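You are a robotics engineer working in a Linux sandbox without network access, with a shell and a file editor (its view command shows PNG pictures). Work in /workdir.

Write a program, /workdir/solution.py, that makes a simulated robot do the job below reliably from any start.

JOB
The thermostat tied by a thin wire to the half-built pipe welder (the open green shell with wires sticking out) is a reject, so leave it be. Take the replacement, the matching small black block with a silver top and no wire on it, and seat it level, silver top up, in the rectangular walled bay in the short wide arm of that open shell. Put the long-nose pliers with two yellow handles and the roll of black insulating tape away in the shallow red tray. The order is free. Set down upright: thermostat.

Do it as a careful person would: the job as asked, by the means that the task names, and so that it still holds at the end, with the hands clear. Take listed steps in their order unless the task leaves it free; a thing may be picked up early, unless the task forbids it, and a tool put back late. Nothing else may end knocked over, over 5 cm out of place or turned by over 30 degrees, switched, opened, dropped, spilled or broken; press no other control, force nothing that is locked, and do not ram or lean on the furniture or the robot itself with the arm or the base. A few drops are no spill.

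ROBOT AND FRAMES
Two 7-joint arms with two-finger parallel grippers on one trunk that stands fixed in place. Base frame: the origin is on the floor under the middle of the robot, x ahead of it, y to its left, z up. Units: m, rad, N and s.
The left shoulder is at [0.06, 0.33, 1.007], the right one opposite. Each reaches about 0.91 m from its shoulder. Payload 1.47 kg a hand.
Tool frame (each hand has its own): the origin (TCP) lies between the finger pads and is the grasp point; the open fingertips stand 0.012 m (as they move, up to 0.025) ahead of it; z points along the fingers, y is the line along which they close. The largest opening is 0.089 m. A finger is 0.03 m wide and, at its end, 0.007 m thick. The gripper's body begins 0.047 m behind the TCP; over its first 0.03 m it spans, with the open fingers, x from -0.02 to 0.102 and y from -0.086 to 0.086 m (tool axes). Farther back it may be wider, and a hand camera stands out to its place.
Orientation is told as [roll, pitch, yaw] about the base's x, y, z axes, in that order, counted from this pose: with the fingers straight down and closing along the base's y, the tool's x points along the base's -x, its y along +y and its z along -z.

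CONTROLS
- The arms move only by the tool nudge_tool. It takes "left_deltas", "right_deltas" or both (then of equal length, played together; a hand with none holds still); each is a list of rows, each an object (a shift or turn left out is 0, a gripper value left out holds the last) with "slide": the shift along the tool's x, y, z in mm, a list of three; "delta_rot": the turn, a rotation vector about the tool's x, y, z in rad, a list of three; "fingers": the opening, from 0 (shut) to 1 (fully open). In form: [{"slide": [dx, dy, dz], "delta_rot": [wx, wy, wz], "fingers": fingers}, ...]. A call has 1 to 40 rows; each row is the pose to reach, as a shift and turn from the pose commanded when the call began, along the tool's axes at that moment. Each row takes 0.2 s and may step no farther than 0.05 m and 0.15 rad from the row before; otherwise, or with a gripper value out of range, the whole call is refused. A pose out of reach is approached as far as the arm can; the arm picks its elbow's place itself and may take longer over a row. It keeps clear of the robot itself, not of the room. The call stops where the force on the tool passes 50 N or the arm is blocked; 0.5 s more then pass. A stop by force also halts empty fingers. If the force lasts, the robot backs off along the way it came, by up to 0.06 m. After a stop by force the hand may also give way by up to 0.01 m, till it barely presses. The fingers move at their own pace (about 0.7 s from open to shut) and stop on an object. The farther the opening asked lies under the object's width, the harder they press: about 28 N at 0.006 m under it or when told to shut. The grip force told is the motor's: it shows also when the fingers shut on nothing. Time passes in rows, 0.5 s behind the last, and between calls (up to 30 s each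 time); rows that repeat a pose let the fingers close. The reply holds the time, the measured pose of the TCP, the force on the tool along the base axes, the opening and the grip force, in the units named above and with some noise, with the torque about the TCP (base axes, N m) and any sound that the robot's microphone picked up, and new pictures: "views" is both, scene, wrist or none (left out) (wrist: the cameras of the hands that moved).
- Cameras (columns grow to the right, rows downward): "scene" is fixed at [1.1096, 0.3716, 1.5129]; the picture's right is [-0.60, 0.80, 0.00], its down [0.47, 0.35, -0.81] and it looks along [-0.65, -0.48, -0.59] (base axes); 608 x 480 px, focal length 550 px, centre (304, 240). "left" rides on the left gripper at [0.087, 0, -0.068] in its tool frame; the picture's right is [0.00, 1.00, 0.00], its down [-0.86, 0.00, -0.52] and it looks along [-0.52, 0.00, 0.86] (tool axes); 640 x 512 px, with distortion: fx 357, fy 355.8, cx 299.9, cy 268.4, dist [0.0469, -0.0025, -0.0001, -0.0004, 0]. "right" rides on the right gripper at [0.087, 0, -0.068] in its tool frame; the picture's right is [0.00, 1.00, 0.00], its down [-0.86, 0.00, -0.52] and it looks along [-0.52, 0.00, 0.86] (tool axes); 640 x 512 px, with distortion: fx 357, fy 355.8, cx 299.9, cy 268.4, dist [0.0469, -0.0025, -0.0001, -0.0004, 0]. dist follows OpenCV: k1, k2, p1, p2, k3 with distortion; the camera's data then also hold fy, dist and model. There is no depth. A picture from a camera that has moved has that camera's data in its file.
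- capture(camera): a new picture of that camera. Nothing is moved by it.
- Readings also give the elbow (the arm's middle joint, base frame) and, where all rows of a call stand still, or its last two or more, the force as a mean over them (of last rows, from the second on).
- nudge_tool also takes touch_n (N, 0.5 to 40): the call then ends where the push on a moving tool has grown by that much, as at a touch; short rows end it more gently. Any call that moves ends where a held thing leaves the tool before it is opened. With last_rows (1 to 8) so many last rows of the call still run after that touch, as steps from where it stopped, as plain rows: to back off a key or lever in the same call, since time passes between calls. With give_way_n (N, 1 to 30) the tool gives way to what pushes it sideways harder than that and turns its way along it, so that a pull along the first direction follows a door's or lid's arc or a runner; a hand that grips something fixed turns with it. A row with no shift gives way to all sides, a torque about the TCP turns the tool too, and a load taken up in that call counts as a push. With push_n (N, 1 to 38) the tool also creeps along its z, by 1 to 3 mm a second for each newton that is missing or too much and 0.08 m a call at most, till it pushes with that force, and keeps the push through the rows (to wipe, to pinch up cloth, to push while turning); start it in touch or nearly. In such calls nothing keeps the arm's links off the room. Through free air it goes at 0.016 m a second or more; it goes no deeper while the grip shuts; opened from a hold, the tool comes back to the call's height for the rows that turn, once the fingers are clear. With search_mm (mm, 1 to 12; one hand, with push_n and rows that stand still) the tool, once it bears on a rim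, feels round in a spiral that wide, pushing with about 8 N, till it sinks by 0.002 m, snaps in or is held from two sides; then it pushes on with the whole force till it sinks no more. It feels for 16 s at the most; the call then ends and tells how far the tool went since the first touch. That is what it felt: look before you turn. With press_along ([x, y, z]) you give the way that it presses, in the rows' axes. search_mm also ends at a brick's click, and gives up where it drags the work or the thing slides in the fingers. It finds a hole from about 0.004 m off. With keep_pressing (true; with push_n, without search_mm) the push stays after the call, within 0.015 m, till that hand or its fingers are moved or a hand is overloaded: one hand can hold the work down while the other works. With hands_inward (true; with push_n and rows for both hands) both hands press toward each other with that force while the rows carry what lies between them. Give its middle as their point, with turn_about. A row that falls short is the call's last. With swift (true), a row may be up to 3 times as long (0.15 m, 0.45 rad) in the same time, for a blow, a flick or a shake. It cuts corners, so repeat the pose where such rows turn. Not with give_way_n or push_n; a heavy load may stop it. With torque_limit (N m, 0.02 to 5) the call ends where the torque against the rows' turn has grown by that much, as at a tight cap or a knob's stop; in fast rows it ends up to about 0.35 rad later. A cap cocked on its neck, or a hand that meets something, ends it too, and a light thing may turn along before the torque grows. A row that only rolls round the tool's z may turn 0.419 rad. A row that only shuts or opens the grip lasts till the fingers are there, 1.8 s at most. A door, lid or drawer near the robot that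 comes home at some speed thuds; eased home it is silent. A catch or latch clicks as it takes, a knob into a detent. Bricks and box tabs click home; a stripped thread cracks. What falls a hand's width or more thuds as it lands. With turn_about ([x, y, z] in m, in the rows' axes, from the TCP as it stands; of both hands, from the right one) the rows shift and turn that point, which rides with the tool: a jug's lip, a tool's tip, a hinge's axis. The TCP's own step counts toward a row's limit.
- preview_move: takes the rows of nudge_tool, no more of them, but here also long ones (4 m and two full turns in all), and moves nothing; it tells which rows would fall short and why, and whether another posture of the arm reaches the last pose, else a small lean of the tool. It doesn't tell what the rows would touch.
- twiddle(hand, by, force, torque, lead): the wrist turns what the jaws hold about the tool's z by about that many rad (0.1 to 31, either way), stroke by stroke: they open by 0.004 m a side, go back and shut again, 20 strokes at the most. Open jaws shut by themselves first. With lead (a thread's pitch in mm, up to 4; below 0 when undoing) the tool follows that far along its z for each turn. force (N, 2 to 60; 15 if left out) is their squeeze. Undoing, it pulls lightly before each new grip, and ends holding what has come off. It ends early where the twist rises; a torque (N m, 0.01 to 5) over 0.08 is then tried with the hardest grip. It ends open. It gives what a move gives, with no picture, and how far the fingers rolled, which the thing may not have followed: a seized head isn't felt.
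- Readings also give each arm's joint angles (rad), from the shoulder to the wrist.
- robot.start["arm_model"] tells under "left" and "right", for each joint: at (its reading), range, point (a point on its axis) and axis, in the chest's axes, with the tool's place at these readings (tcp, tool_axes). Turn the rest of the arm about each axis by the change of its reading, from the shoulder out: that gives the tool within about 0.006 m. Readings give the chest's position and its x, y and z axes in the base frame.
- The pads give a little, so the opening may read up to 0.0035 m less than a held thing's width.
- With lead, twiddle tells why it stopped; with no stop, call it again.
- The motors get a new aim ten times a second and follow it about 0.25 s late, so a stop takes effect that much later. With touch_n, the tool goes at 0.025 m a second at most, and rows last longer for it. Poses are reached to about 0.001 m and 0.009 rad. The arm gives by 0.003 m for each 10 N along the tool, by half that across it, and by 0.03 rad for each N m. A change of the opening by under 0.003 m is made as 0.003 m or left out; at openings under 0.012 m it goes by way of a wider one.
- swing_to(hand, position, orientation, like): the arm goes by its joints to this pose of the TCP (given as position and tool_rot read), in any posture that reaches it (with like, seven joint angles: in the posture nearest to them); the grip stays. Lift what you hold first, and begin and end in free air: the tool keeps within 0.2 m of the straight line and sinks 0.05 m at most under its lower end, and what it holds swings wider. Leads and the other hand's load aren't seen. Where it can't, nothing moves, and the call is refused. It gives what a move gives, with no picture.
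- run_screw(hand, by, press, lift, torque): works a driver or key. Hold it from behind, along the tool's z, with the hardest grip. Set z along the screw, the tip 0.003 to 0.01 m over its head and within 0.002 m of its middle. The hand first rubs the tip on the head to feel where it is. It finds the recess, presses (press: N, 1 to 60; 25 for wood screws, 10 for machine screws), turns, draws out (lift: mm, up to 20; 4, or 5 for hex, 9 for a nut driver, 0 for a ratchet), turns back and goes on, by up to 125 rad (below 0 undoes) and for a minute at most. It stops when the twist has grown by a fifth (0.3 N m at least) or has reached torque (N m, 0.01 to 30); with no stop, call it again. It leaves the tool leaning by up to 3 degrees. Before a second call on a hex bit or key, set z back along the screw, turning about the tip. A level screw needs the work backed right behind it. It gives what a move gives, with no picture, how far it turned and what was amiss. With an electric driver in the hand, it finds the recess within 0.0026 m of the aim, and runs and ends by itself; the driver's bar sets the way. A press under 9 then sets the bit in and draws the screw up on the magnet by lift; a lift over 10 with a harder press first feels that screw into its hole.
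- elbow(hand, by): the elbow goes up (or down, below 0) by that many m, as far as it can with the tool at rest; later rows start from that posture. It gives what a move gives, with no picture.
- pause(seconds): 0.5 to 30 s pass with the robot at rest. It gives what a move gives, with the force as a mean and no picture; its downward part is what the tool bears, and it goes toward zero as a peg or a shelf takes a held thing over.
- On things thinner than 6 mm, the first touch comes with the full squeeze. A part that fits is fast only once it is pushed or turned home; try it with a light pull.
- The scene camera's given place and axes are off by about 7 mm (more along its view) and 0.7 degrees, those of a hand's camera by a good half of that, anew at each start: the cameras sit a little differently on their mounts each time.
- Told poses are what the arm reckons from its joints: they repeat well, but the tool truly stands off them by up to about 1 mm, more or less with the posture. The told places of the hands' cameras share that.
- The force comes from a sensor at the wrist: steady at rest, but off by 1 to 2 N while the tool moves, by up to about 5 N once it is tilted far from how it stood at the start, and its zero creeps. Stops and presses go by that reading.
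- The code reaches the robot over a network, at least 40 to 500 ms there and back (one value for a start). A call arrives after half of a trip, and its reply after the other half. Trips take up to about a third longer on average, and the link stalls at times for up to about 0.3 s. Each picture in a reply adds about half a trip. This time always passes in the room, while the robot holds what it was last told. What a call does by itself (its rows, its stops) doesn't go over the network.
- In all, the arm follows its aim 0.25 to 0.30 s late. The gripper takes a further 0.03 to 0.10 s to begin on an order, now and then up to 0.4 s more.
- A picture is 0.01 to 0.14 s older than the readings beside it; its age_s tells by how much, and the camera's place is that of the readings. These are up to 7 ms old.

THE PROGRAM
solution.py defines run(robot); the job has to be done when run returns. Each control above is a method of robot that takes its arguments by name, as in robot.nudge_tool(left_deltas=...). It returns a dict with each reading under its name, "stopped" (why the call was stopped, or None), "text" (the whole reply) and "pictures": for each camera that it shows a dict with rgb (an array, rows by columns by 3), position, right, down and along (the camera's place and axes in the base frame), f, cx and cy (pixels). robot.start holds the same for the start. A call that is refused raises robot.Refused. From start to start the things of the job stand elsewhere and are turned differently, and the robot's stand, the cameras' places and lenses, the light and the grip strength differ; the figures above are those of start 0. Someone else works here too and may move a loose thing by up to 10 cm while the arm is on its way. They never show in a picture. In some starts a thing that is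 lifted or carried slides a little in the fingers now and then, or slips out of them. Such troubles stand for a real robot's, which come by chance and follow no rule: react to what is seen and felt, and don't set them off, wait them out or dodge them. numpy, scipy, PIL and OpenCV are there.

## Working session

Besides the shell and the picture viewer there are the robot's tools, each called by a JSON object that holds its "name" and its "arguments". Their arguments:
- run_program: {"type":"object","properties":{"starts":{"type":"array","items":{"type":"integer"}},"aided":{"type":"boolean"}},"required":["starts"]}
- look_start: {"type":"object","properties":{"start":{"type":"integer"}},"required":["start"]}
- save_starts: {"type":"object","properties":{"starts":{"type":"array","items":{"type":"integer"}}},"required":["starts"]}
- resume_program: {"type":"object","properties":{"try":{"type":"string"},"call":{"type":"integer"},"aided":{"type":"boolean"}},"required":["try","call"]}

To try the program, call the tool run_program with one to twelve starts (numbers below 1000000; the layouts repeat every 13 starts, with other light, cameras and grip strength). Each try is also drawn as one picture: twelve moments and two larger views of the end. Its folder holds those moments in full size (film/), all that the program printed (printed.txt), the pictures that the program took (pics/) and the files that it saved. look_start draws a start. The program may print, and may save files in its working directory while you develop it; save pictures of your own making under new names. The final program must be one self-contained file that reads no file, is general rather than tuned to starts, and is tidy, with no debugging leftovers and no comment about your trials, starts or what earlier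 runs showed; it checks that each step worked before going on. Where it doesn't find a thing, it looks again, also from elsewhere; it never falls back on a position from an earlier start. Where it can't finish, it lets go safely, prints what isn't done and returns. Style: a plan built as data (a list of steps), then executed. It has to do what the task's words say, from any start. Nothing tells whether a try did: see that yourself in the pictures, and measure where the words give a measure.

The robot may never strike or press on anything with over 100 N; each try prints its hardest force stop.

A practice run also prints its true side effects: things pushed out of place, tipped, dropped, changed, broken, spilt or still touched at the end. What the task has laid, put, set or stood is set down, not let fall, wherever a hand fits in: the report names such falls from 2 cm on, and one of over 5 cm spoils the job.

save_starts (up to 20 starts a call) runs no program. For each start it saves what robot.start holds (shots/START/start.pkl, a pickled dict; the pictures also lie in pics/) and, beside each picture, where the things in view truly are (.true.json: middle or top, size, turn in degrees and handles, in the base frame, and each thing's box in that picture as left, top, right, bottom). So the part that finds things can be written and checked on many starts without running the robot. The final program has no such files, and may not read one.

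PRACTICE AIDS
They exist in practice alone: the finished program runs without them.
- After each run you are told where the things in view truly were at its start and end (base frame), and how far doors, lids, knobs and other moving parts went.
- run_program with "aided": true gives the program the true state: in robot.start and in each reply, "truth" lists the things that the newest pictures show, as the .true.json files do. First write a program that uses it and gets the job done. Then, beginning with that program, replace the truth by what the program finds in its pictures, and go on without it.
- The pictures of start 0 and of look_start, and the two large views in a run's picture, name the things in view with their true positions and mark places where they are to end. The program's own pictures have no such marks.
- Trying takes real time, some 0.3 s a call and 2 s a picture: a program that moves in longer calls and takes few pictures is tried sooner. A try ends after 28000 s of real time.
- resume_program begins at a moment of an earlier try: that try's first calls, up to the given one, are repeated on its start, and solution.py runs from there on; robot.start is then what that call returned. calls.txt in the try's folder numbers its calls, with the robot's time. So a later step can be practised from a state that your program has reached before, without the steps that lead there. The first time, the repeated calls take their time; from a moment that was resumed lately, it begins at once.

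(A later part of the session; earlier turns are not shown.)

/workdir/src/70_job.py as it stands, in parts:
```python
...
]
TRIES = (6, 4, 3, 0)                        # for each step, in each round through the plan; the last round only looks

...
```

```bash
cd /workdir; cat src/60_planning.py
```

```text
# ---------------------------------------------------------------- grasps, and the room they need

HOVER = 0.05                                # a grasp or place must be in reach this much higher, too
SMALLEST_GAP, EASY_GAP = 0.001, 0.006
RELEASE = 0.004                             # how much wider than a thing the fingers open to leave it
NEARLY_SHUT = 0.008                         # the opening with which they press on top of a thing


def gripper_points(opening):
    """Points on the fingers, just inside them, on their links and on the gripper's body, in the tool frame."""
    tip, half = fingertip(opening) / MM, opening / 2 / MM
    points = [(x, half + y, tip) for x in (-16, 0, 16) for y in (-3.5, 0, 3.5, 7)]
    points += [(x, half + y, tip - z) for x, y in ((-16, 0), (-16, 7), (-9, 14), (0, 10.5), (9, 14), (16, 7), (16, 0))
               for z in (9, 22, 36)]
    points += [(x, half + y, tip - z) for x in (-14, 14) for y, z in ((28, 55), (44, 73))]
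    points += [(-20, 0, -47), (-20, 45, -47), (102, 20, -47), (-45, 20, -110)]
    return np.vstack([points, np.multiply(points, (1, -1, 1))]) * MM


def tightness(gaps):
    return np.where(gaps < SMALLEST_GAP, np.inf, 8 * ramp(gaps, EASY_GAP, 0) ** 2)


def grown(mask, cells):
    return cv2.dilate(mask.astype(np.float32), np.ones((2 * cells + 1,) * 2, np.uint8))


def shrunk(mask, cells):
    return 1 - grown(1 - mask, cells)


@dataclass(eq=False)
class Grasp:
    tool: np.ndarray        # the tool's pose in the thing's frame
    pads: np.ndarray        # the point of the thing between the pads
    width: float            # of the thing there
    squeezed: float         # the opening while it is held
    opening: float          # the opening to come down with
    cost: float
    grounded: bool          # whether the fingertips have to feel for the bench first
    laid: np.ndarray        # how the thing is let go, relative to the way it will come to lie
    slack: float = 0.004    # how far the opening may differ from `squeezed`


def grasp(x, facing, lean, low, middle, width, squeezed, play, cost):
    """A grasp (mm) with the fingers' lowest corner at `low` and the pads centred on (x, 0, middle)."""
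    sine, cosine, rise = abs(np.sin(lean)), np.cos(lean), middle - low
    rear = -16 * cosine - rise * sine / cosine
    front = min(-16 * cosine + rise * cosine / max(sine, 1e-6), 16 * cosine - (rise - 32 * sine) * sine / cosine)
    tips = ((x, 0, low + 16 * sine) - np.sign(lean) * (rear + front) / 2 * bearing(facing)) * MM
    rotation = tool_rotation(facing, lean)
    return Grasp(tool=pose(tips - fingertip(squeezed * MM) * rotation[:, 2], rotation),
                 pads=np.array([x, 0, middle]) * MM, width=width * MM, squeezed=squeezed * MM,
                 opening=(width + 2 * play) * MM, cost=cost + 14 * lean ** 2 + 4 / play, grounded=low == 0,
                 laid=np.eye(4))


GRASPS = {
    THERMOSTAT: [grasp(0, 0, 0, low, 26, 6, 6, 5, cost) for low, cost in ((20.7, 0), (23, 4))],     # by the stem
    TAPE: [grasp(0, 0, lean, low, (low + 19) / 2, 62, 62, play, cost)
           for lean in np.arange(0, 1.0, 0.11) for low, cost in ((3, 0), (8.5, 0.5)) for play in (3.5, 8)],
    PLIERS: [grasp(x, facing, lean, 0, 4.5, 47, 32, play, cost)
             for x, cost in ((-55, 0), (-62, 0), (-47, 0.5), (-72, 1), (-82, 3)) for facing in (0, np.pi)
             for lean in (-0.12, 0, 0.12, 0.24, 0.36, 0.48) for play in (3, 7)
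             if (x + 62) * lean * np.cos(facing) >= 0]}     # a raised edge of the pads would ride up the handles' bulge
PINCHES = {     # point (mm), the axes that the pads must lie along, least and greatest width, depths, cost
    THERMOSTAT: [((0, 0, z), axes, width, width, (4, 10), cost)
                 for z in (13, 17) for axes, width, cost in (((1, 0, 1), 22.8, 0), ((0, 1, 1), 31, 1))]
    + [((0, 0, 26), (0, 0, 1), 6, 6, (5.3,), 2)],
    TAPE: [((0, 0, z), (0, 0, 1), 62, 62, (2, 7), 0) for z in (9.5, 15)],
    PLIERS: [((x, 0, 4.5), (1, 0, 0), 8, 19, (4.5, 9), 0) for x in (-3, 3)]
    + [((x, side * y, 4.5), (1, 0, 0), 10, 13, (4.5, 9), 1.5) for x, y in ((-52, 16), (-70, 18)) for side in (1, -1)]}
LEANS = np.arange(-0.45, 0.91, 0.15)        # the hand's camera comes down first when it leans backward
SLANTED = 0.5                               # a thing tilted by more than this is first laid on the bench
BODIES = {kind: flat(spaced(edge, 48)) for kind, edge in (
    (THERMOSTAT, rectangle(16.5, 11.3)), (TAPE, arc(31)),
    (PLIERS, PLIERS_SIDE[:-2] + [(62, 7), (62, -7)] + mirrored(PLIERS_SIDE[:-2])[::-1] + PLIERS_SIDE[:1]))}


def resting(where, known):
    """The pose in which a thing would rest there: on the floor of the tray or the bay, or on the bench."""
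    for goal in (goal for goal in (Tray, Bay) if goal.kind in known):
        inside = inverse(known[goal.kind]) @ where
        if np.all(np.abs(inside[:2, 3]) < goal.INSIDE):
            return known[goal.kind] @ flat_pose(*inside[:2, 3], goal.FLOOR, heading(inside))
    return on_bench(where)


def square_facings(where, axes):
    """The facings at which level jaws close squarely to the marked axes of a thing."""
    facings = heading(where) + np.radians(np.arange(0, 360, 2))
    skews = np.linalg.norm(np.c_[-np.sin(facings), np.cos(facings)] @ where[:2, :3] * axes, axis=1)
    if skews.max() < 0.3:
        return facings[::15]
    return facings[(skews <= np.minimum(np.roll(skews, 1), np.roll(skews, -1))) & (skews < 0.6)]


def levelled(kind, option):
    """Set how a pinch lets its thing go: as nearly level as the hand can turn it, the lowest point on the bench."""
    upward = np.cross((1, 0, 0), option.tool[:3, 1]) if kind is PLIERS else UP
    x, _, z = upward @ option.tool[:3, :3]
    needed = wrapped(np.arctan2(x, -z), np.pi if kind is PLIERS else 2 * np.pi)
    lean = np.clip(needed, LEANS[0], LEANS[-1])
    laid = pose(rotation=tool_rotation(0, lean) @ option.tool[:3, :3].T)
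    laid = flat_pose(0, 0, 0, -heading(laid)) @ laid
    thing, tips = (moved(laid, points)[:, 2].min() for points in
                   (skin_points(kind), moved(option.tool, gripper_points(option.squeezed))))
    option.laid = shifted(laid, -min(thing, tips) * UP)
    option.cost += 4 * lean ** 2 + 25 * abs(needed - lean) ** 1.5 + 500 * max(thing - tips, 0)
    return option


def pinches(kind, known):
    """Grasps from above on a thing however it lies; they are good only for laying it on the bench."""
    where, options = known[kind], []
    for point, axes, least, width, depths, cost in PINCHES[kind]:
        centre = moved(where, np.multiply(point, MM))
        if point[1] * where[2, 1] < -5 or point[2] > 20 and tilt(where) > SLANTED:     # under or against the rest
            continue
        floor = resting(pose(centre), known)[2, 3]
        middle = max(centre[2] - floor, 0.004) / MM
        lows = {middle - depth if middle - depth > 2 else 0 for depth in depths}
        for facing, lean, low, play in product(square_facings(where, axes), LEANS, lows, (2.5, 6)):
            option = grasp(0, facing, lean, low, middle, width, (least + width) / 2, play,
                           cost - 10 * lean ** 2 + 6 / (middle - low))
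            option.tool = inverse(where) @ flat_pose(*centre[:2], floor, 0) @ option.tool
            option.slack += (width - least) / 2 * MM
            options.append(levelled(kind, option))
    return options


def alike(kind, where):
    """All poses in which the thing lies just as it does at `where`."""
    yaws = np.arange(0, 2 * np.pi - 1e-6, kind.period or np.pi / 12)
    return where[..., None, :, :] @ np.array([flat_pose(0, 0, 0, yaw) for yaw in yaws])


class Surroundings:
    """What a thing on its way has to keep clear of: the other known things, and what pictures show."""

    def __init__(self, known, kind, goal, views, misses):
        self.grid, self.solids, self.misses = Grid((known[kind] + known[goal])[:3, 3] / 2, 0.4, MM), [], misses
        own, shell, bare, clutter, welders = (self.grid.blank() for _ in range(5))
        for other, where in known.items():
            for polygon, height in other.solids:
                mask = self.grid.drawn(moved(where, flat(polygon, height / 2)))
                if other is kind:
                    own += mask
                else:
                    self.solids.append(self.layer(mask, moved(where, flat(polygon, height))[:, 2].max()))
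                    shell += mask * (other is SHELL)
        for view in views:
            pixels = view.pixels(self.grid.points(BENCH + 0.004))
            clear = sample(view.clear, pixels) > 0.99
            empty = sample(np.maximum(view.colour("bench"), view.colour("red")), pixels) > 0.4
            bare, clutter = np.where(clear, empty, bare), np.where(clear, ~empty, clutter)
            pixels = view.pixels(self.grid.points(BENCH + 0.03))
            welders = np.where(sample(view.clear, pixels) > 0.99, sample(view.colour("green"), pixels), welders)
        own = grown(own, 7) > 0
        self.solids.append(self.layer(grown(shrunk(welders * (grown(shell, 20) == 0), 8), 9), BENCH + 0.042))
        self.clutter = [self.layer(grown(shrunk(clutter * ~own, 1), 1), BENCH + 0.007)]
        self.not_bare = [self.layer(shrunk(1 - np.maximum(bare, own), 2), BENCH + 0.007)]

    @staticmethod
    def layer(mask, top):
        return cv2.distanceTransform((mask < 0.5).astype(np.uint8), cv2.DIST_L2, 5) * MM, top

    def gaps(self, layers, poses, points):
        """For each pose, how near its points come to those layers."""
        points = placed(poses, points)
        cells = np.round(self.grid.cells(points)).astype(int).clip(0, self.grid.count - 1)
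        index = cells[..., 1] * self.grid.count + cells[..., 0]
        return np.min([np.hypot(distance.take(index), np.maximum(points[..., 2] - top, 0)).min(axis=-1)
                       for distance, top in layers], axis=0)

    def cost(self, poses, points):
        return (tightness(self.gaps(self.solids, poses, points))
                + 2 * ramp(self.gaps(self.clutter, poses, points), 0.003, 0))

    def hand_cost(self, hand, tools, opening):
        """The cost of having the tool at each of these poses."""
        costs, points = hand.strain(pose(HOVER * UP) @ tools), gripper_points(opening)
        costs[tools[..., 2, 3] + np.min(tools[..., 2, :3] @ points.T, axis=-1) < BENCH - 0.003] = np.inf
        fine = np.isfinite(costs)
        costs[fine] += self.cost(tools[fine], points)
        return costs

    def pick_cost(self, hand, tools, option):
        """The same for taking hold, dearer where the fingers have missed before."""
        costs, fingers = option.cost + self.hand_cost(hand, tools, option.opening), [(0, 0.03, 0.02), (0, -0.03, 0.02)]
        for miss in self.misses:
            distances = np.linalg.norm(placed(tools, fingers) - moved(miss, fingers), axis=-1).max(axis=-1)
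            costs += 3 * ramp(distances, 0.012, 0)
        return costs

    def lifts(self, way, points):
        """How far the ends of a way have to be lifted for a thing's points to pass over all that lies along it."""
        lowest = placed(way[[0, -1]], points)[..., 2].min(axis=1)
        for height in BENCH + np.arange(0.02, 0.07, 0.002):
            ends = max(height, *lowest) - lowest
            if self.gaps(self.solids, pose(np.outer(np.linspace(*ends, len(way)), UP)) @ way, points).min() > 0.007:
                break
        return ends


@dataclass(eq=False)
class Transfer:
    kind: Kind
    hand: Hand
    grasp: Grasp
    start: np.ndarray       # the thing's pose before
    place: np.ndarray       # and after
    goal: object
    room: Surroundings
    cost: float
    held: np.ndarray = None     # the thing's pose in the tool frame, once it is in the fingers


def best_transfer(hand, room, kind, starts, grasps, goal, known):
    """The cheapest way for a hand to take a thing, which lies at any of `starts`, to the goal; or None."""
    picks, best = [(room.pick_cost(hand, starts @ option.tool, option), option) for option in grasps], None
    picks = sorted((pick for pick in picks if np.isfinite(pick[0].min())), key=lambda pick: pick[0].min())
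    places, place_costs = goal.places(hand, room, kind, known) if picks else ([], [])
    for costs, option in picks if len(places) else []:
        hopeful = costs.min() + place_costs < (best.cost if best else np.inf)
        if hopeful.any():
            ends = alike(kind, places[hopeful]) @ option.laid
            totals = costs.min() + place_costs[hopeful, None] + goal.hand_cost(hand, room, ends, option)
            if totals.min() < (best.cost if best else np.inf):
                place = ends.reshape(-1, 4, 4)[totals.argmin()]
                best = Transfer(kind, hand, option, starts[costs.argmin()], place, goal, room, totals.min())
    return best


@dataclass(eq=False)
class Drag:
    kind: Kind
    hand: Hand
    tool: np.ndarray        # with the fingertips on top of the thing
    shift: np.ndarray


def best_drag(hand, room, kind, goal, known):
    """How a hand draws a thing to the goal when there is no room for the fingers beside it; or None."""
    where, points = known[kind], skin_points(kind)
    middle, top = moved(where, points).mean(axis=0), moved(where, points)[:, 2].max()
    tools = np.array([pose((*middle[:2], top + fingertip(NEARLY_SHUT)), tool_rotation(facing))
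                      for facing in np.arange(0, 2 * np.pi, np.pi / 8)])
    places, costs = goal.places(hand, room, kind, known)
    for shift in (places[:, :3, 3] - on_bench(where)[:3, 3])[np.argsort(costs)[:np.isfinite(costs).sum()]]:
        way = pose(np.outer(np.linspace(0.008 / max(np.linalg.norm(shift), 0.008), 1, 12), shift))
        strains = room.hand_cost(hand, tools, NEARLY_SHUT) + hand.strain(way[-1] @ tools)
        if room.gaps(room.solids, way @ where, points).min() > 0 and np.isfinite(strains.min()):
            return Drag(kind, hand, tools[strains.argmin()], shift)
    return None


# ---------------------------------------------------------------- where things go

class Goal:
    kind = None             # the thing that receives
    early = 0.008           # a touch no farther up than this counts as having arrived
    feel = 0.012            # how far below the place the hand goes on feeling for it

    def hand_cost(self, hand, room, places, option):
        return room.hand_cost(hand, places @ option.tool, option.width + RELEASE)

    def fitting_grasps(self, hand, room, kind, known):
        """The grasps with which a thing can be put here, each with the cost of doing so."""
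        places, costs = self.places(hand, room, kind, known)
        totals = [costs[:, None] + self.hand_cost(hand, room, alike(kind, places), option) for option in GRASPS[kind]]
        rated = [(option, option.cost + np.min(total, initial=np.inf)) for option, total in zip(GRASPS[kind], totals)]
        return sorted((pair for pair in rated if np.isfinite(pair[1])), key=lambda pair: pair[1])

    def gauge(self, place, known):
        """Where the thing can touch down on its way in, to show how low it hangs; or None."""

    def way_in(self, place, known):
        """The thing's poses on its way down to the place."""
        return [place @ pose(0.035 * UP), place @ pose(0.01 * UP)]


class Bay(Goal):
    """The thermostat's place in the shell."""
    kind, early, feel = SHELL, 0.0015, 0.004
    FLOOR, INSIDE = 0.002, np.array([0.013, 0.0185])
    SEAT = flat_pose(0, 0, FLOOR, np.pi / 2)

    def places(self, hand, room, kind, known):
        return (known[SHELL] @ self.SEAT)[None], np.zeros(1)

    def gauge(self, place, known):
        """On the bay's wall."""
        return shifted(place, known[SHELL][:3, :3] @ (-18, 0, 6.9) * MM)

    def way_in(self, place, known):
        """Come down beside the wire that crosses the bay, and push it out just above the bay's walls."""
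        return [shifted(place, known[SHELL][:3, :3] @ (x, 0, z) * MM)
                for x, z in ((-18, 36), (-18, 9), (5, 9), (0.5, 9), (0.5, 3))]

    def holds(self, kind, known):
        inside = inverse(known[SHELL] @ self.SEAT) @ known[kind]
        return bool(np.all(np.abs(inside[:3, 3]) < (0.005, 0.0035, 0.004))
                    and tilt(inside) < 0.13 and abs(wrapped(heading(inside), np.pi)) < 0.2)


class Tray(Goal):
    """Places in the tray: the pliers lie corner to corner, the tape beside their jaws."""
    kind, early, feel = TRAY, 0.012, 0.001
    FLOOR, INSIDE = 0.002, np.array([0.063, 0.083])

    def free_places(self, room, kind, known):
        if kind is PLIERS:
            yaws = [quarter + side * angle for quarter in (np.pi / 2, -np.pi / 2) for side in (1, -1)
                    for angle in np.radians(np.arange(25, 38, 2))]
            middle, spans, step = pose((0.024, 0, 0)), (0.018, 0.006, 0), 0.0015
        else:
            yaws, middle, spans, step = [0.0], np.eye(4), (0.028, 0.048, 0), 0.002
        places = poses_around(known[TRAY] @ pose(self.FLOOR * UP), spans, step, np.outer(yaws, UP)) @ middle
        inside = np.abs(placed(inverse(known[TRAY]) @ places, BODIES[kind])[..., :2]) < self.INSIDE
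        places = places[inside.all(axis=(1, 2))]
        costs = room.cost(places, BODIES[kind])
        return places[np.isfinite(costs)], costs[np.isfinite(costs)]

    def crowding(self, hand, room, tapes, known):
        """The cost of laying the pliers down afterwards, with the tape at each of these poses."""
        places, costs = self.free_places(room, PLIERS, known)
        options = [option for option in GRASPS[PLIERS][::2] if np.isfinite(hand.strain(known[PLIERS] @ option.tool))]
        best = np.full(len(tapes), 40.0)
        if options and len(places):
            totals = costs + np.array([option.cost + self.hand_cost(hand, room, places, option) for option in options])
            for place, cost, choice in zip(places, totals.min(axis=0), totals.argmin(axis=0)):
                if np.isfinite(cost):
                    fingers = moved(options[choice].tool, gripper_points(options[choice].width + RELEASE))
                    taken = moved(place, np.vstack([BODIES[PLIERS], fingers[fingers[:, 2] < 0.022]]))
                    gaps = np.linalg.norm(tapes[:, None, :2, 3] - taken[:, :2], axis=-1).min(axis=1) - 0.032
                    best = np.minimum(best, cost + tightness(gaps))
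        return best

    def places(self, hand, room, kind, known):
        places, costs = self.free_places(room, kind, known)
        if kind is TAPE and PLIERS in known and not self.holds(PLIERS, known):
            costs = costs + self.crowding(hand, room, places, known)
        order = np.argsort(costs)[:300]
        return places[order], costs[order]

    def holds(self, kind, known):
        points = moved(inverse(known[TRAY]) @ known[kind], flat(kind.solids[0][0]))
        return bool(np.all(np.abs(points[:, :2]) < self.INSIDE + 0.003) and points[:, 2].mean() < 0.022)


class Bench(Goal):
    """A free spot nearby at which the hand `taker` gets one of the rated `grasps` on the thing.

    The bench surely extends between the points in `ground`, where things were seen to lie.
    """

    def __init__(self, taker, grasps, ground):
        self.taker, self.grasps, self.ground = taker, grasps[:12], cv2.convexHull(np.float32(ground)[:, :2] / MM)

    def places(self, hand, room, kind, known):
        here, yaws = on_bench(known[kind]), np.arange(-4, 4) * kind.period / 8 if kind.period else np.zeros(1)
        spots = poses_around(here, (0.18, 0.18, 0), 0.009)
        spots = spots[[cv2.pointPolygonTest(self.ground, spot[:2, 3] / MM, True) > -10 for spot in spots]]
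        places = spots[:, None] @ np.array([flat_pose(0, 0, 0, yaw) for yaw in yaws])
        costs = (tightness(room.gaps(room.not_bare, places, BODIES[kind]) / 3) + 0.5 * np.abs(yaws)
                 + 20 * np.linalg.norm(places[..., :3, 3] - here[:3, 3], axis=-1))
        places, costs = places[np.isfinite(costs)], costs[np.isfinite(costs)]
        costs += tightness(room.gaps(room.solids, places, BODIES[kind]) / 6)
        reach = np.min([cost + self.taker.strain(pose(HOVER * UP) @ alike(kind, places) @ option.tool)
                        for option, cost in self.grasps], axis=(0, 2))
        order = np.argsort(costs + reach)[:300]
        taking = np.min([cost + room.hand_cost(self.taker, alike(kind, places[order]) @ option.tool, option.opening)
                         for option, cost in self.grasps], axis=(0, 2))
        return places[order], costs[order] + taking
```

```bash
cd /workdir; sed -i 's/^TRIES = (6, 4, 3, 0)/TRIES = (8, 6, 4, 0)/' src/70_job.py; grep -n "^TRIES" src/70_job.py; ./build.sh; cat tools/tail.py | head -80; cat tools/brief.py
```

```text
360:TRIES = (8, 6, 4, 0)                        # for each step, in each round through the plan; the last round only looks
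1721 solution.py


# ======== DEV TAIL
from collections import Counter
import pickle as _pk, time as _tm, traceback as _tb
_LOG = open('log.txt', 'w')
_TRUTH, _REC = {}, []
def log(*a):
    _LOG.write(' '.join(str(x) for x in a) + '\n'); _LOG.flush()
_print = print
def print(*a):
    log('PRINT', *a); _print(*a)
np.set_printoptions(precision=1, suppress=True, linewidth=200)
def _v(M): return np.r_[M[:3, 3] * 1000, np.degrees([tilt(M), heading(M)])]
_NAMES = {THERMOSTAT: 'spare thermostat', SHELL: 'thermostat bay of the half-built welder', PLIERS: 'long-nose pliers', TAPE: 'insulating tape', TRAY: 'thermostat tray'}
def _t(kind):
    t = _TRUTH.get(_NAMES[kind])
    if not t: return ''
    extra = _TRUTH.get('long-nose pliers moving arm', {}).get('pivot') if kind is PLIERS else t.get('foot_top_z')
    return f"TRUE {t.get('centre', t.get('top'))} yaw {t.get('yaw')} tilt {t.get('tilt')} {extra}"
class _Robot:
    def __init__(s, r): s.r, s.start, s.Refused, s.n = r, r.start, r.Refused, 0
    def __getattr__(s, name):
        def call(**k):
            r = getattr(s.r, name)(**k); s.n += 1
            for t in r.get('truth', []): _TRUTH[t['name']] = t
            side = k.get('camera') or k.get('hand') or ('left' if 'left_deltas' in k else 'right')
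            if side == 'scene': side = 'left'
            if name == 'capture':
                log(f'  #{s.n} capture', side, list(r)); return r
            snd = [l for l in r['text'].split('\n') if 'sound' in l.lower() or 'heard' in l.lower()]
            log(f"  #{s.n} {r['time']} {name[:5]} {side[0]} n={len(k.get(side + '_deltas', []))} {r[side + '_position']} w {r[side + '_gripper_width']} {r[side + '_gripper_force']} F {r[side + '_wrist_force']} q {np.round(r[side + '_joint angles'], 1).tolist()} el {r[side + '_elbow'][2]}", 'touch' if 'touch_n' in k else '', 'PIC' if r['pictures'] else '', (r['stopped'] or '')[:110], *snd)
            _REC.append((s.n, {a: b for a, b in r.items() if a not in ('pictures',)}))
            return r
        return call
def _wrap(owner, name, after):
    f = getattr(owner, name) if not isinstance(owner, dict) else owner[name]
    def g(*a, **k):
        t0 = _tm.process_time()
        try: r = f(*a, **k)
        except Trouble as e:
            log('TROUBLE in', name, e); raise
        after(r, _tm.process_time() - t0, *a, **k); return r
    setattr(owner, name, g) if not isinstance(owner, dict) else owner.__setitem__(name, g)
_wrap(Eyes, 'spot', lambda r, dt, s, view, kind, centre, radius, *a, **k: log(f'    spot {kind.name} r={radius} {dt:.1f}s', *[f'{x.likeness:.2f}*{x.support:.2f} {_v(x.pose)}' for x in r[:3]]))
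_wrap(Eyes, 'locate', lambda r, dt, s, kind, *a, **k: log('LOCATED', kind.name, _v(s.known[kind]), _t(kind)))
def _plan(p, dt, s, *a):
    if isinstance(p, Drag): return log('PLAN DRAG', p.kind.name, _v(p.tool), p.shift * 1e3)
    tool = p.start @ p.grasp.tool
    log(f'PLAN {p.kind.name} {p.hand.side} {type(p.goal).__name__} cost {p.cost:.1f} pads {p.grasp.pads * 1e3} open {p.grasp.opening * 1e3:.0f} lean {np.degrees(np.arctan2(tool[2, 0], -tool[2, 2])):.0f}>{np.degrees(np.arctan2((p.place @ p.grasp.tool)[2, 0], -(p.place @ p.grasp.tool)[2, 2])):.0f} tilt {np.degrees(tilt(p.start)):.0f}>{np.degrees(tilt(p.place)):.0f} start {_v(p.start)} place {_v(p.place)} gaps pick {1e3 * p.room.gaps(p.room.solids, tool, gripper_points(p.grasp.opening)):.1f} place {1e3 * p.room.gaps(p.room.solids, p.place @ p.grasp.tool, gripper_points(p.grasp.width + RELEASE)):.1f} body {1e3 * p.room.gaps(p.room.solids, p.place, BODIES[p.kind]):.1f} {dt:.1f}s')
_wrap(Job, 'choose', _plan)
def _fit(r, dt, view, kind, start, slack=None, **k):
    if slack: log(f'    refit {kind.name} support {r[1]:.2f} moved {difference(start, r[0]) * 1e3}', _t(kind))
_wrap(globals(), 'fit_thing', _fit)
_wrap(globals(), 'fit_held', lambda r, dt, view, kind, e, pads: log(f'    held {kind.name} support {r[1]:.2f} moved {difference(e @ pose(pads), r[0] @ pose(pads)) * 1e3} at {_v(r[0])} {dt:.1f}s', _t(kind)))
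_wrap(globals(), 'camera_mount', lambda r, dt, *a: log(f'    mount {r[1]:.2f} {difference(CAMERA_ON_TOOL, r[0]) * 1e3}'))
_wrap(globals(), 'wire_strength', lambda r, dt, *a: log(f'    wire {r:.2f}'))
_wrap(Job, 'set_down', lambda r, dt, p, place, way: log(f'SET DOWN {p.kind.name} off {difference(place, p.hand.tool @ p.held) * 1e3} tips {moved(inverse(place) @ p.hand.tool, gripper_points(p.hand.opening))[:, 2].min() * 1e3:.1f}'))
Job.set_down = staticmethod(Job.set_down)
_wrap(globals(), 'fit_aslant', lambda r, dt, views, kind, level: log(f'    aslant {kind.name} support {r[1]:.2f} at {_v(r[0])} {dt:.1f}s', _t(kind)))
_wrap(globals(), 'fit_tumbled', lambda r, dt, views, kind, *a: log(f'    TUMBLED {kind.name} match {r[1]:.2f} at {_v(r[0])} {dt:.1f}s', _t(kind)))
_run = run
def run(robot):
    try: _run(_Robot(robot))
    except Exception:
        log(_tb.format_exc()); raise
    finally: _pk.dump(_REC, open('rec.pkl', 'wb'))
_wrap(View, 'change', lambda r, dt, *a: log(f'    CHANGE {r:.4f}', _t(TRAY)))
import sys,glob,re
for run in sys.argv[1:]:
  for d in sorted(glob.glob(f'/workdir/runs/{run}*'),key=lambda d:int(d.split('start')[1])):
    L=open(d+'/log.txt').read().split('\n'); print('=====',d.split('/')[-1], [l for l in L if l.startswith('  #')][-1].split()[:2])
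    for l in L:
        if l.startswith('PRINT done'): continue
        if l.startswith(('PRINT','Trace','SET')) or 'Error' in l: print(l[:170])
        elif l.startswith('PLAN'): print(re.sub(r'start \[.*?\] place \[.*?\] ','',l))
        elif 'left the tool' in l or 'limit' in l or 'blocked' in l: print(re.sub(r' q \[.*?\]','',l)[:200])
```

{"name": "run_program", "arguments": {"starts": [301,305,309,310,311,308]}}

```text
start 301: the program ran to its end; ended at 213 s after 77 calls; force stops 0; side effects: none; picture: runs/034_start301/film.png
truly, at the start (base frame, m): spare thermostat middle [0.532, 0.051, 0.815], turned -93.0 degrees; thermostat bay of the half-built welder top [0.532, 0.229, 0.802], turned -73.0 degrees; long-nose pliers middle [0.621, -0.081, 0.805], turned 179.0 degrees; thermostat tray middle [0.72, -0.206, 0.817], turned -23.0 degrees; insulating tape middle [0.569, -0.4, 0.809], turned -118.0 degrees; cord brown core middle [0.561, 0.207, 0.822]; black lamp link middle [0.555, 0.231, 0.813]; short red lamp lead middle [0.565, 0.247, 0.826]; short lead sleeve middle [0.569, 0.255, 0.829], turned -23.0 degrees; half-built pipe welder middle [0.539, 0.222, 0.82], turned -73.0 degrees; long red lamp lead middle [0.602, 0.216, 0.825]; cord blue core middle [0.609, 0.197, 0.823]; cord grommet middle [0.616, 0.106, 0.808], turned -76.0 degrees; rubber band middle [0.541, 0.295, 0.822]; splice sleeve middle [0.618, 0.213, 0.827], turned -23.0 degrees; wide sleeve middle [0.637, 0.128, 0.801], turned -137.0 degrees
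truly, at the end (base frame, m): spare thermostat middle [0.531, 0.227, 0.817], turned -76.0 degrees; thermostat bay of the half-built welder top [0.532, 0.229, 0.802], turned -73.0 degrees; long-nose pliers middle [0.722, -0.203, 0.813], turned -139.0 degrees; thermostat tray middle [0.72, -0.206, 0.816], turned -23.0 degrees; insulating tape middle [0.719, -0.164, 0.814], turned -82.0 degrees; bubble wrap middle [0.544, 0.497, 0.813], its own corners [[0.548, 0.451, 0.819], [0.512, 0.519, 0.822], [0.505, 0.514, 0.808], [0.542, 0.451, 0.808]], 39% lying open; wrapped heating plate middle [0.545, 0.504, 0.811], turned 118.0 degrees; bubble wrap middle [0.538, 0.322, 0.82], its own corners [[0.542, 0.369, 0.817], [0.562, 0.295, 0.827], [0.58, 0.283, 0.826], [0.55, 0.365, 0.809]], 44% lying open; steel stand foot middle [0.572, 0.423, 0.809], turned -63.0 degrees; taped sheet of dot stickers middle [0.487, 0.41, 0.768], its own corners [[0.477, 0.43, 0.748], [0.477, 0.39, 0.748], [0.498, 0.39, 0.788], [0.498, 0.43, 0.788]], 53% lying open; rubber band middle [0.541, 0.295, 0.822]; flat heat sink middle [0.6, 0.535, 0.808], turned 45.0 degrees; flat heat sink middle [0.618, 0.458, 0.808], turned 36.0 degrees; half-built pipe welder middle [0.539, 0.222, 0.82], turned -73.0 degrees; smoothing paddle middle [0.616, 0.474, 0.82], turned 44.0 degrees; solder wire middle [0.644, 0.425, 0.82]
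truly, parts that move: long-nose pliers moving arm turns from 0 (shut) to -14 (open) degrees: 0 at the start, -14 to 0 on the way, 0 at the end
done: seat the spare thermostat in the shell's bay
done: put the insulating tape in the red tray
done: put the long-nose pliers in the red tray

start 305: the program ran to its end; ended at 255 s after 75 calls; force stops 0; side effects: none; picture: runs/034_start305/film.png
truly, at the start (base frame, m): spare thermostat middle [0.521, 0.041, 0.815], turned 55.0 degrees; thermostat bay of the half-built welder top [0.532, 0.229, 0.802], turned -73.0 degrees; long-nose pliers middle [0.592, -0.078, 0.805], turned -178.0 degrees; thermostat tray middle [0.763, -0.188, 0.819], turned 2.0 degrees; insulating tape middle [0.541, -0.158, 0.809], turned 4.0 degrees; cord brown core middle [0.561, 0.207, 0.822]; short red lamp lead middle [0.564, 0.248, 0.826]; black lamp link middle [0.555, 0.231, 0.813]; short lead sleeve middle [0.569, 0.255, 0.829], turned -23.0 degrees; half-built pipe welder middle [0.539, 0.222, 0.82], turned -73.0 degrees; long red lamp lead middle [0.602, 0.216, 0.825]; rubber band middle [0.541, 0.295, 0.822]; cord blue core middle [0.609, 0.197, 0.823]; splice sleeve middle [0.618, 0.213, 0.827], turned -23.0 degrees; thermostat capillary middle [0.603, 0.263, 0.823]; bubble wrap middle [0.538, 0.322, 0.82], its own corners [[0.542, 0.369, 0.817], [0.562, 0.295, 0.827], [0.58, 0.283, 0.826], [0.55, 0.365, 0.809]], 44% lying open
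truly, at the end (base frame, m): spare thermostat middle [0.532, 0.227, 0.817], turned -77.0 degrees; thermostat bay of the half-built welder top [0.532, 0.229, 0.802], turned -73.0 degrees; long-nose pliers middle [0.757, -0.189, 0.811], turned -122.0 degrees; thermostat tray middle [0.764, -0.188, 0.815], turned 2.0 degrees; insulating tape middle [0.738, -0.155, 0.813], turned -41.0 degrees; rubber band middle [0.536, 0.521, 0.814]; bubble wrap middle [0.544, 0.497, 0.813], its own corners [[0.548, 0.451, 0.819], [0.512, 0.519, 0.822], [0.505, 0.514, 0.808], [0.542, 0.451, 0.808]], 39% lying open; wrapped heating plate middle [0.545, 0.504, 0.811], turned 118.0 degrees; bubble wrap middle [0.538, 0.322, 0.82], its own corners [[0.542, 0.369, 0.817], [0.562, 0.295, 0.827], [0.58, 0.283, 0.826], [0.55, 0.365, 0.809]], 44% lying open; steel stand foot middle [0.572, 0.423, 0.809], turned -63.0 degrees; taped sheet of dot stickers middle [0.487, 0.411, 0.768], its own corners [[0.477, 0.431, 0.748], [0.477, 0.391, 0.748], [0.498, 0.391, 0.788], [0.498, 0.431, 0.788]], 53% lying open; rubber band middle [0.541, 0.295, 0.822]; flat heat sink middle [0.6, 0.536, 0.808], turned 45.0 degrees; flat heat sink middle [0.618, 0.458, 0.808], turned 36.0 degrees; half-built pipe welder middle [0.539, 0.222, 0.82], turned -73.0 degrees; smoothing paddle middle [0.616, 0.474, 0.82], turned 44.0 degrees
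truly, parts that move: long-nose pliers moving arm turns from 0 (shut) to -14 (open) degrees: 0 at the start, -14 to 0 on the way, -1 at the end
done: seat the spare thermostat in the shell's bay
done: put the insulating tape in the red tray
done: put the long-nose pliers in the red tray

start 309: the program ran to its end; ended at 265 s after 91 calls; force stops 0; side effects: none; picture: runs/034_start309/film.png
truly, at the start (base frame, m): spare thermostat middle [0.657, 0.002, 0.815], turned -28.0 degrees; thermostat bay of the half-built welder top [0.632, 0.229, 0.802], turned -73.0 degrees; long-nose pliers middle [0.746, -0.066, 0.805], turned 174.0 degrees; thermostat tray middle [0.849, -0.18, 0.819], turned 104.0 degrees; insulating tape middle [0.63, -0.216, 0.809], turned 73.0 degrees; cord brown core middle [0.661, 0.207, 0.822]; half-built pipe welder middle [0.639, 0.222, 0.82], turned -73.0 degrees; rubber band middle [0.641, 0.295, 0.822]; short red lamp lead middle [0.665, 0.247, 0.826]; black lamp link middle [0.655, 0.231, 0.813]; short lead sleeve middle [0.669, 0.255, 0.829], turned -23.0 degrees; bubble wrap middle [0.638, 0.322, 0.82], its own corners [[0.642, 0.369, 0.817], [0.662, 0.295, 0.827], [0.68, 0.283, 0.826], [0.65, 0.365, 0.809]], 44% lying open; long red lamp lead middle [0.702, 0.216, 0.825]; taped sheet of dot stickers middle [0.582, 0.305, 0.754], its own corners [[0.568, 0.34, 0.72], [0.568, 0.27, 0.72], [0.598, 0.27, 0.788], [0.598, 0.34, 0.788]], 46% lying open; cord blue core middle [0.709, 0.197, 0.823]; thermostat capillary middle [0.703, 0.263, 0.823]
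truly, at the end (base frame, m): spare thermostat middle [0.632, 0.226, 0.817], turned -76.0 degrees; thermostat bay of the half-built welder top [0.632, 0.229, 0.802], turned -73.0 degrees; long-nose pliers middle [0.841, -0.161, 0.81], turned -141.0 degrees; thermostat tray middle [0.849, -0.181, 0.816], turned 104.0 degrees; insulating tape middle [0.895, -0.179, 0.815], turned 63.0 degrees; bubble wrap middle [0.644, 0.496, 0.813], its own corners [[0.648, 0.451, 0.819], [0.612, 0.519, 0.822], [0.605, 0.514, 0.808], [0.642, 0.451, 0.808]], 39% lying open; taped sheet of dot stickers middle [0.587, 0.41, 0.768], its own corners [[0.577, 0.43, 0.748], [0.577, 0.39, 0.748], [0.598, 0.39, 0.788], [0.598, 0.43, 0.788]], 53% lying open; wrapped heating plate middle [0.645, 0.504, 0.811], turned 118.0 degrees; bubble wrap middle [0.638, 0.322, 0.82], its own corners [[0.642, 0.369, 0.817], [0.662, 0.295, 0.827], [0.68, 0.283, 0.826], [0.65, 0.365, 0.809]], 44% lying open; rubber band middle [0.641, 0.295, 0.822]; steel stand foot middle [0.672, 0.423, 0.809], turned -63.0 degrees; taped sheet of dot stickers middle [0.582, 0.305, 0.754], its own corners [[0.568, 0.34, 0.72], [0.568, 0.27, 0.72], [0.598, 0.27, 0.788], [0.598, 0.34, 0.788]], 46% lying open; half-built pipe welder middle [0.639, 0.222, 0.82], turned -73.0 degrees; wide sleeve middle [0.693, 0.394, 0.801], turned -33.0 degrees; short lead sleeve middle [0.669, 0.255, 0.829], turned -23.0 degrees; short red lamp lead middle [0.665, 0.247, 0.826]
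truly, parts that move: long-nose pliers moving arm turns from 0 (shut) to -14 (open) degrees: 0 at the start, -14 to 0 on the way, -0.4 at the end; finished welder dial turns from 0 (shut) to 240 (open) degrees: 0 at the start, 0 to 0 on the way, 0 at the end
seat the spare thermostat in the shell's bay: the left arm stopped in row 3 (left hand): the held thing left the tool; the commanded pose is now the measured one; looking again
seat the spare thermostat in the shell's bay: the fingers did not close on the thermostat; looking again
done: seat the spare thermostat in the shell's bay
done: put the insulating tape in the red tray
done: put the long-nose pliers in the red tray

start 310: the program ran to its end; ended at 225 s after 74 calls; force stops 0; side effects: none; picture: runs/034_start310/film.png
truly, at the start (base frame, m): spare thermostat middle [0.637, 0.009, 0.815], turned -112.0 degrees; thermostat bay of the half-built welder top [0.632, 0.229, 0.802], turned -73.0 degrees; long-nose pliers middle [0.738, -0.078, 0.805], turned -176.0 degrees; thermostat tray middle [0.819, -0.167, 0.817], turned -90.0 degrees; insulating tape middle [0.912, -0.503, 0.811], turned 15.0 degrees; cord brown core middle [0.661, 0.207, 0.822]; short red lamp lead middle [0.665, 0.247, 0.826]
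truly, at the end (base frame, m): spare thermostat middle [0.632, 0.227, 0.817], turned -77.0 degrees; thermostat bay of the half-built welder top [0.632, 0.229, 0.802], turned -73.0 degrees; long-nose pliers middle [0.814, -0.156, 0.809], turned -149.0 degrees; thermostat tray middle [0.819, -0.167, 0.815], turned -90.0 degrees; insulating tape middle [0.866, -0.183, 0.813], turned 1.0 degrees; rubber band middle [0.636, 0.521, 0.814]; bubble wrap middle [0.644, 0.496, 0.813], its own corners [[0.648, 0.451, 0.819], [0.612, 0.519, 0.822], [0.605, 0.514, 0.808], [0.642, 0.451, 0.808]], 39% lying open; taped sheet of dot stickers middle [0.587, 0.41, 0.768], its own corners [[0.577, 0.43, 0.748], [0.577, 0.39, 0.748], [0.598, 0.39, 0.788], [0.598, 0.43, 0.788]], 53% lying open; wrapped heating plate middle [0.645, 0.504, 0.811], turned 118.0 degrees; bubble wrap middle [0.638, 0.322, 0.82], its own corners [[0.642, 0.369, 0.817], [0.662, 0.295, 0.827], [0.68, 0.283, 0.826], [0.65, 0.365, 0.809]], 44% lying open; rubber band middle [0.641, 0.295, 0.822]; steel stand foot middle [0.672, 0.423, 0.809], turned -63.0 degrees; taped sheet of dot stickers middle [0.582, 0.305, 0.754], its own corners [[0.568, 0.34, 0.72], [0.568, 0.27, 0.72], [0.598, 0.27, 0.788], [0.598, 0.34, 0.788]], 46% lying open; half-built pipe welder middle [0.639, 0.222, 0.82], turned -73.0 degrees; flat heat sink middle [0.7, 0.535, 0.808], turned 45.0 degrees; short lead sleeve middle [0.669, 0.255, 0.829], turned -23.0 degrees
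truly, parts that move: long-nose pliers moving arm turns from 0 (shut) to -14 (open) degrees: 0 at the start, -14 to 0 on the way, 0 at the end; finished welder dial turns from 0 (shut) to 240 (open) degrees: 0 at the start, 0 to 0 on the way, 0 at the end
done: seat the spare thermostat in the shell's bay
done: put the insulating tape in the red tray
done: put the long-nose pliers in the red tray

start 311: the program ran to its end; ended at 1158 s after 412 calls; force stops 0; side effects: thermostat tray was pushed out of place; picture: runs/034_start311/film.png
truly, at the start (base frame, m): spare thermostat middle [0.627, -0.084, 0.815], turned 163.0 degrees; thermostat bay of the half-built welder top [0.632, 0.229, 0.802], turned -73.0 degrees; long-nose pliers middle [0.684, -0.035, 0.805], turned -176.0 degrees; thermostat tray middle [0.835, -0.197, 0.821], turned 20.0 degrees; insulating tape middle [0.651, -0.21, 0.809], turned 38.0 degrees; cord brown core middle [0.667, 0.21, 0.823]; black lamp link middle [0.655, 0.231, 0.813]; short red lamp lead middle [0.665, 0.247, 0.826]; half-built pipe welder middle [0.639, 0.222, 0.82], turned -73.0 degrees; short lead sleeve middle [0.669, 0.255, 0.829], turned -23.0 degrees; rubber band middle [0.641, 0.295, 0.822]; long red lamp lead middle [0.704, 0.224, 0.826]; cord blue core middle [0.715, 0.208, 0.823]; bubble wrap middle [0.638, 0.322, 0.82], its own corners [[0.642, 0.369, 0.817], [0.662, 0.295, 0.827], [0.68, 0.283, 0.826], [0.65, 0.365, 0.809]], 44% lying open; long-nose pliers moving arm middle [0.658, -0.058, 0.805], turned to 0.0 degrees (shut 0.0, open -14.0); splice sleeve middle [0.721, 0.225, 0.827], turned -8.0 degrees
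truly, at the end (base frame, m): spare thermostat middle [0.631, 0.23, 0.817], turned 102.0 degrees; thermostat bay of the half-built welder top [0.632, 0.229, 0.802], turned -73.0 degrees; long-nose pliers middle [0.693, -0.025, 0.807], turned -172.0 degrees; thermostat tray middle [0.884, -0.179, 0.817], turned 35.0 degrees; insulating tape middle [0.854, -0.171, 0.815], turned 122.0 degrees; bubble wrap middle [0.644, 0.496, 0.813], its own corners [[0.648, 0.451, 0.819], [0.612, 0.519, 0.822], [0.605, 0.514, 0.808], [0.642, 0.451, 0.808]], 39% lying open; taped sheet of dot stickers middle [0.587, 0.41, 0.768], its own corners [[0.577, 0.43, 0.748], [0.577, 0.39, 0.748], [0.598, 0.39, 0.788], [0.598, 0.43, 0.788]], 53% lying open; wrapped heating plate middle [0.645, 0.504, 0.811], turned 118.0 degrees; bubble wrap middle [0.638, 0.322, 0.82], its own corners [[0.642, 0.369, 0.817], [0.662, 0.295, 0.827], [0.68, 0.283, 0.826], [0.65, 0.365, 0.809]], 44% lying open; rubber band middle [0.641, 0.295, 0.822]; steel stand foot middle [0.672, 0.423, 0.809], turned -63.0 degrees; taped sheet of dot stickers middle [0.582, 0.305, 0.754], its own corners [[0.568, 0.34, 0.72], [0.568, 0.27, 0.72], [0.598, 0.27, 0.788], [0.598, 0.34, 0.788]], 46% lying open; half-built pipe welder middle [0.639, 0.222, 0.82], turned -73.0 degrees; flat heat sink middle [0.7, 0.535, 0.808], turned 45.0 degrees; short lead sleeve middle [0.669, 0.255, 0.829], turned -23.0 degrees; short red lamp lead middle [0.665, 0.247, 0.826]
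truly, parts that move: long-nose pliers moving arm turns from 0 (shut) to -14 (open) degrees: 0 at the start, 0 to 0 on the way, 0 at the end; finished welder dial turns from 0 (shut) to 240 (open) degrees: 0 at the start, 0 to 0 on the way, 0 at the end
put the insulating tape in the red tray: the tray is no longer where it was; looking again
put the long-nose pliers in the red tray: the fingers did not close on the tape; looking again
put the long-nose pliers in the red tray: the tray is no longer where it was; looking again
put the long-nose pliers in the red tray: the right arm stopped in row 5 (right hand): the held thing left the tool; the commanded pose is now the measured one; looking again
put the long-nose pliers in the red tray: the right arm stopped in row 6 (right hand): the held thing left the tool; the commanded pose is now the measured one; looking again
done: seat the spare thermostat in the shell's bay
done: put the insulating tape in the red tray
NOT DONE: put the long-nose pliers in the red tray

start 308: the program ran to its end; ended at 271 s after 105 calls; force stops 0; side effects: none; picture: runs/034_start308/film.png
truly, at the start (base frame, m): spare thermostat middle [0.58, -0.03, 0.815], turned -165.0 degrees; thermostat bay of the half-built welder top [0.582, 0.229, 0.802], turned -73.0 degrees; long-nose pliers middle [0.642, -0.078, 0.805], turned -178.0 degrees; thermostat tray middle [0.778, -0.219, 0.82], turned -14.0 degrees; insulating tape middle [0.599, -0.28, 0.809], turned 18.0 degrees; long-nose pliers moving arm middle [0.615, -0.1, 0.805], turned to 0.0 degrees (shut 0.0, open -14.0); cord brown core middle [0.611, 0.207, 0.822]; short red lamp lead middle [0.615, 0.247, 0.826]; half-built pipe welder middle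 [0.589, 0.222, 0.82], turned -73.0 degrees; short lead sleeve middle [0.619, 0.255, 0.829], turned -23.0 degrees; rubber band middle [0.591, 0.295, 0.822]; long red lamp lead middle [0.652, 0.216, 0.825]; finished welder flex middle [0.706, -0.349, 0.808]; cord blue core middle [0.659, 0.197, 0.823]; bubble wrap middle [0.588, 0.322, 0.82], its own corners [[0.592, 0.369, 0.817], [0.612, 0.295, 0.827], [0.63, 0.283, 0.826], [0.6, 0.365, 0.809]], 44% lying open; splice sleeve middle [0.668, 0.213, 0.827], turned -23.0 degrees
truly, at the end (base frame, m): spare thermostat middle [0.58, 0.231, 0.817], turned 111.0 degrees; thermostat bay of the half-built welder top [0.582, 0.229, 0.802], turned -73.0 degrees; long-nose pliers middle [0.778, -0.218, 0.817], turned -134.0 degrees; thermostat tray middle [0.772, -0.22, 0.82], turned -18.0 degrees; insulating tape middle [0.771, -0.18, 0.818], turned 46.0 degrees; bubble wrap middle [0.594, 0.496, 0.813], its own corners [[0.598, 0.451, 0.819], [0.562, 0.519, 0.822], [0.555, 0.514, 0.808], [0.592, 0.451, 0.808]], 39% lying open; wrapped heating plate middle [0.595, 0.504, 0.811], turned 118.0 degrees; taped sheet of dot stickers middle [0.537, 0.41, 0.768], its own corners [[0.527, 0.43, 0.748], [0.527, 0.39, 0.748], [0.548, 0.39, 0.788], [0.548, 0.43, 0.788]], 53% lying open; bubble wrap middle [0.588, 0.322, 0.82], its own corners [[0.592, 0.369, 0.817], [0.612, 0.295, 0.827], [0.63, 0.283, 0.826], [0.6, 0.365, 0.809]], 44% lying open; steel stand foot middle [0.622, 0.423, 0.809], turned -63.0 degrees; rubber band middle [0.591, 0.295, 0.822]; wide sleeve middle [0.643, 0.394, 0.801], turned -33.0 degrees; half-built pipe welder middle [0.589, 0.222, 0.82], turned -73.0 degrees; taped sheet of dot stickers middle [0.532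, 0.305, 0.754], its own corners [[0.518, 0.34, 0.72], [0.518, 0.27, 0.72], [0.548, 0.27, 0.788], [0.548, 0.34, 0.788]], 46% lying open; flat heat sink middle [0.668, 0.458, 0.808], turned 36.0 degrees; short lead sleeve middle [0.619, 0.255, 0.829], turned -23.0 degrees
truly, parts that move: long-nose pliers moving arm turns from 0 (shut) to -14 (open) degrees: 0 at the start, -14 to 0 on the way, 0 at the end; finished welder dial turns from 0 (shut) to 240 (open) degrees: 0 at the start, 0 to 0 on the way, 0 at the end
put the long-nose pliers in the red tray: the right arm stopped in row 3 (right hand): the held thing left the tool; the commanded pose is now the measured one; looking again
put the long-nose pliers in the red tray: the right arm stopped in row 5 (right hand): the held thing left the tool; the commanded pose is now the measured one; looking again
done: seat the spare thermostat in the shell's bay
done: put the insulating tape in the red tray
done: put the long-nose pliers in the red tray
```

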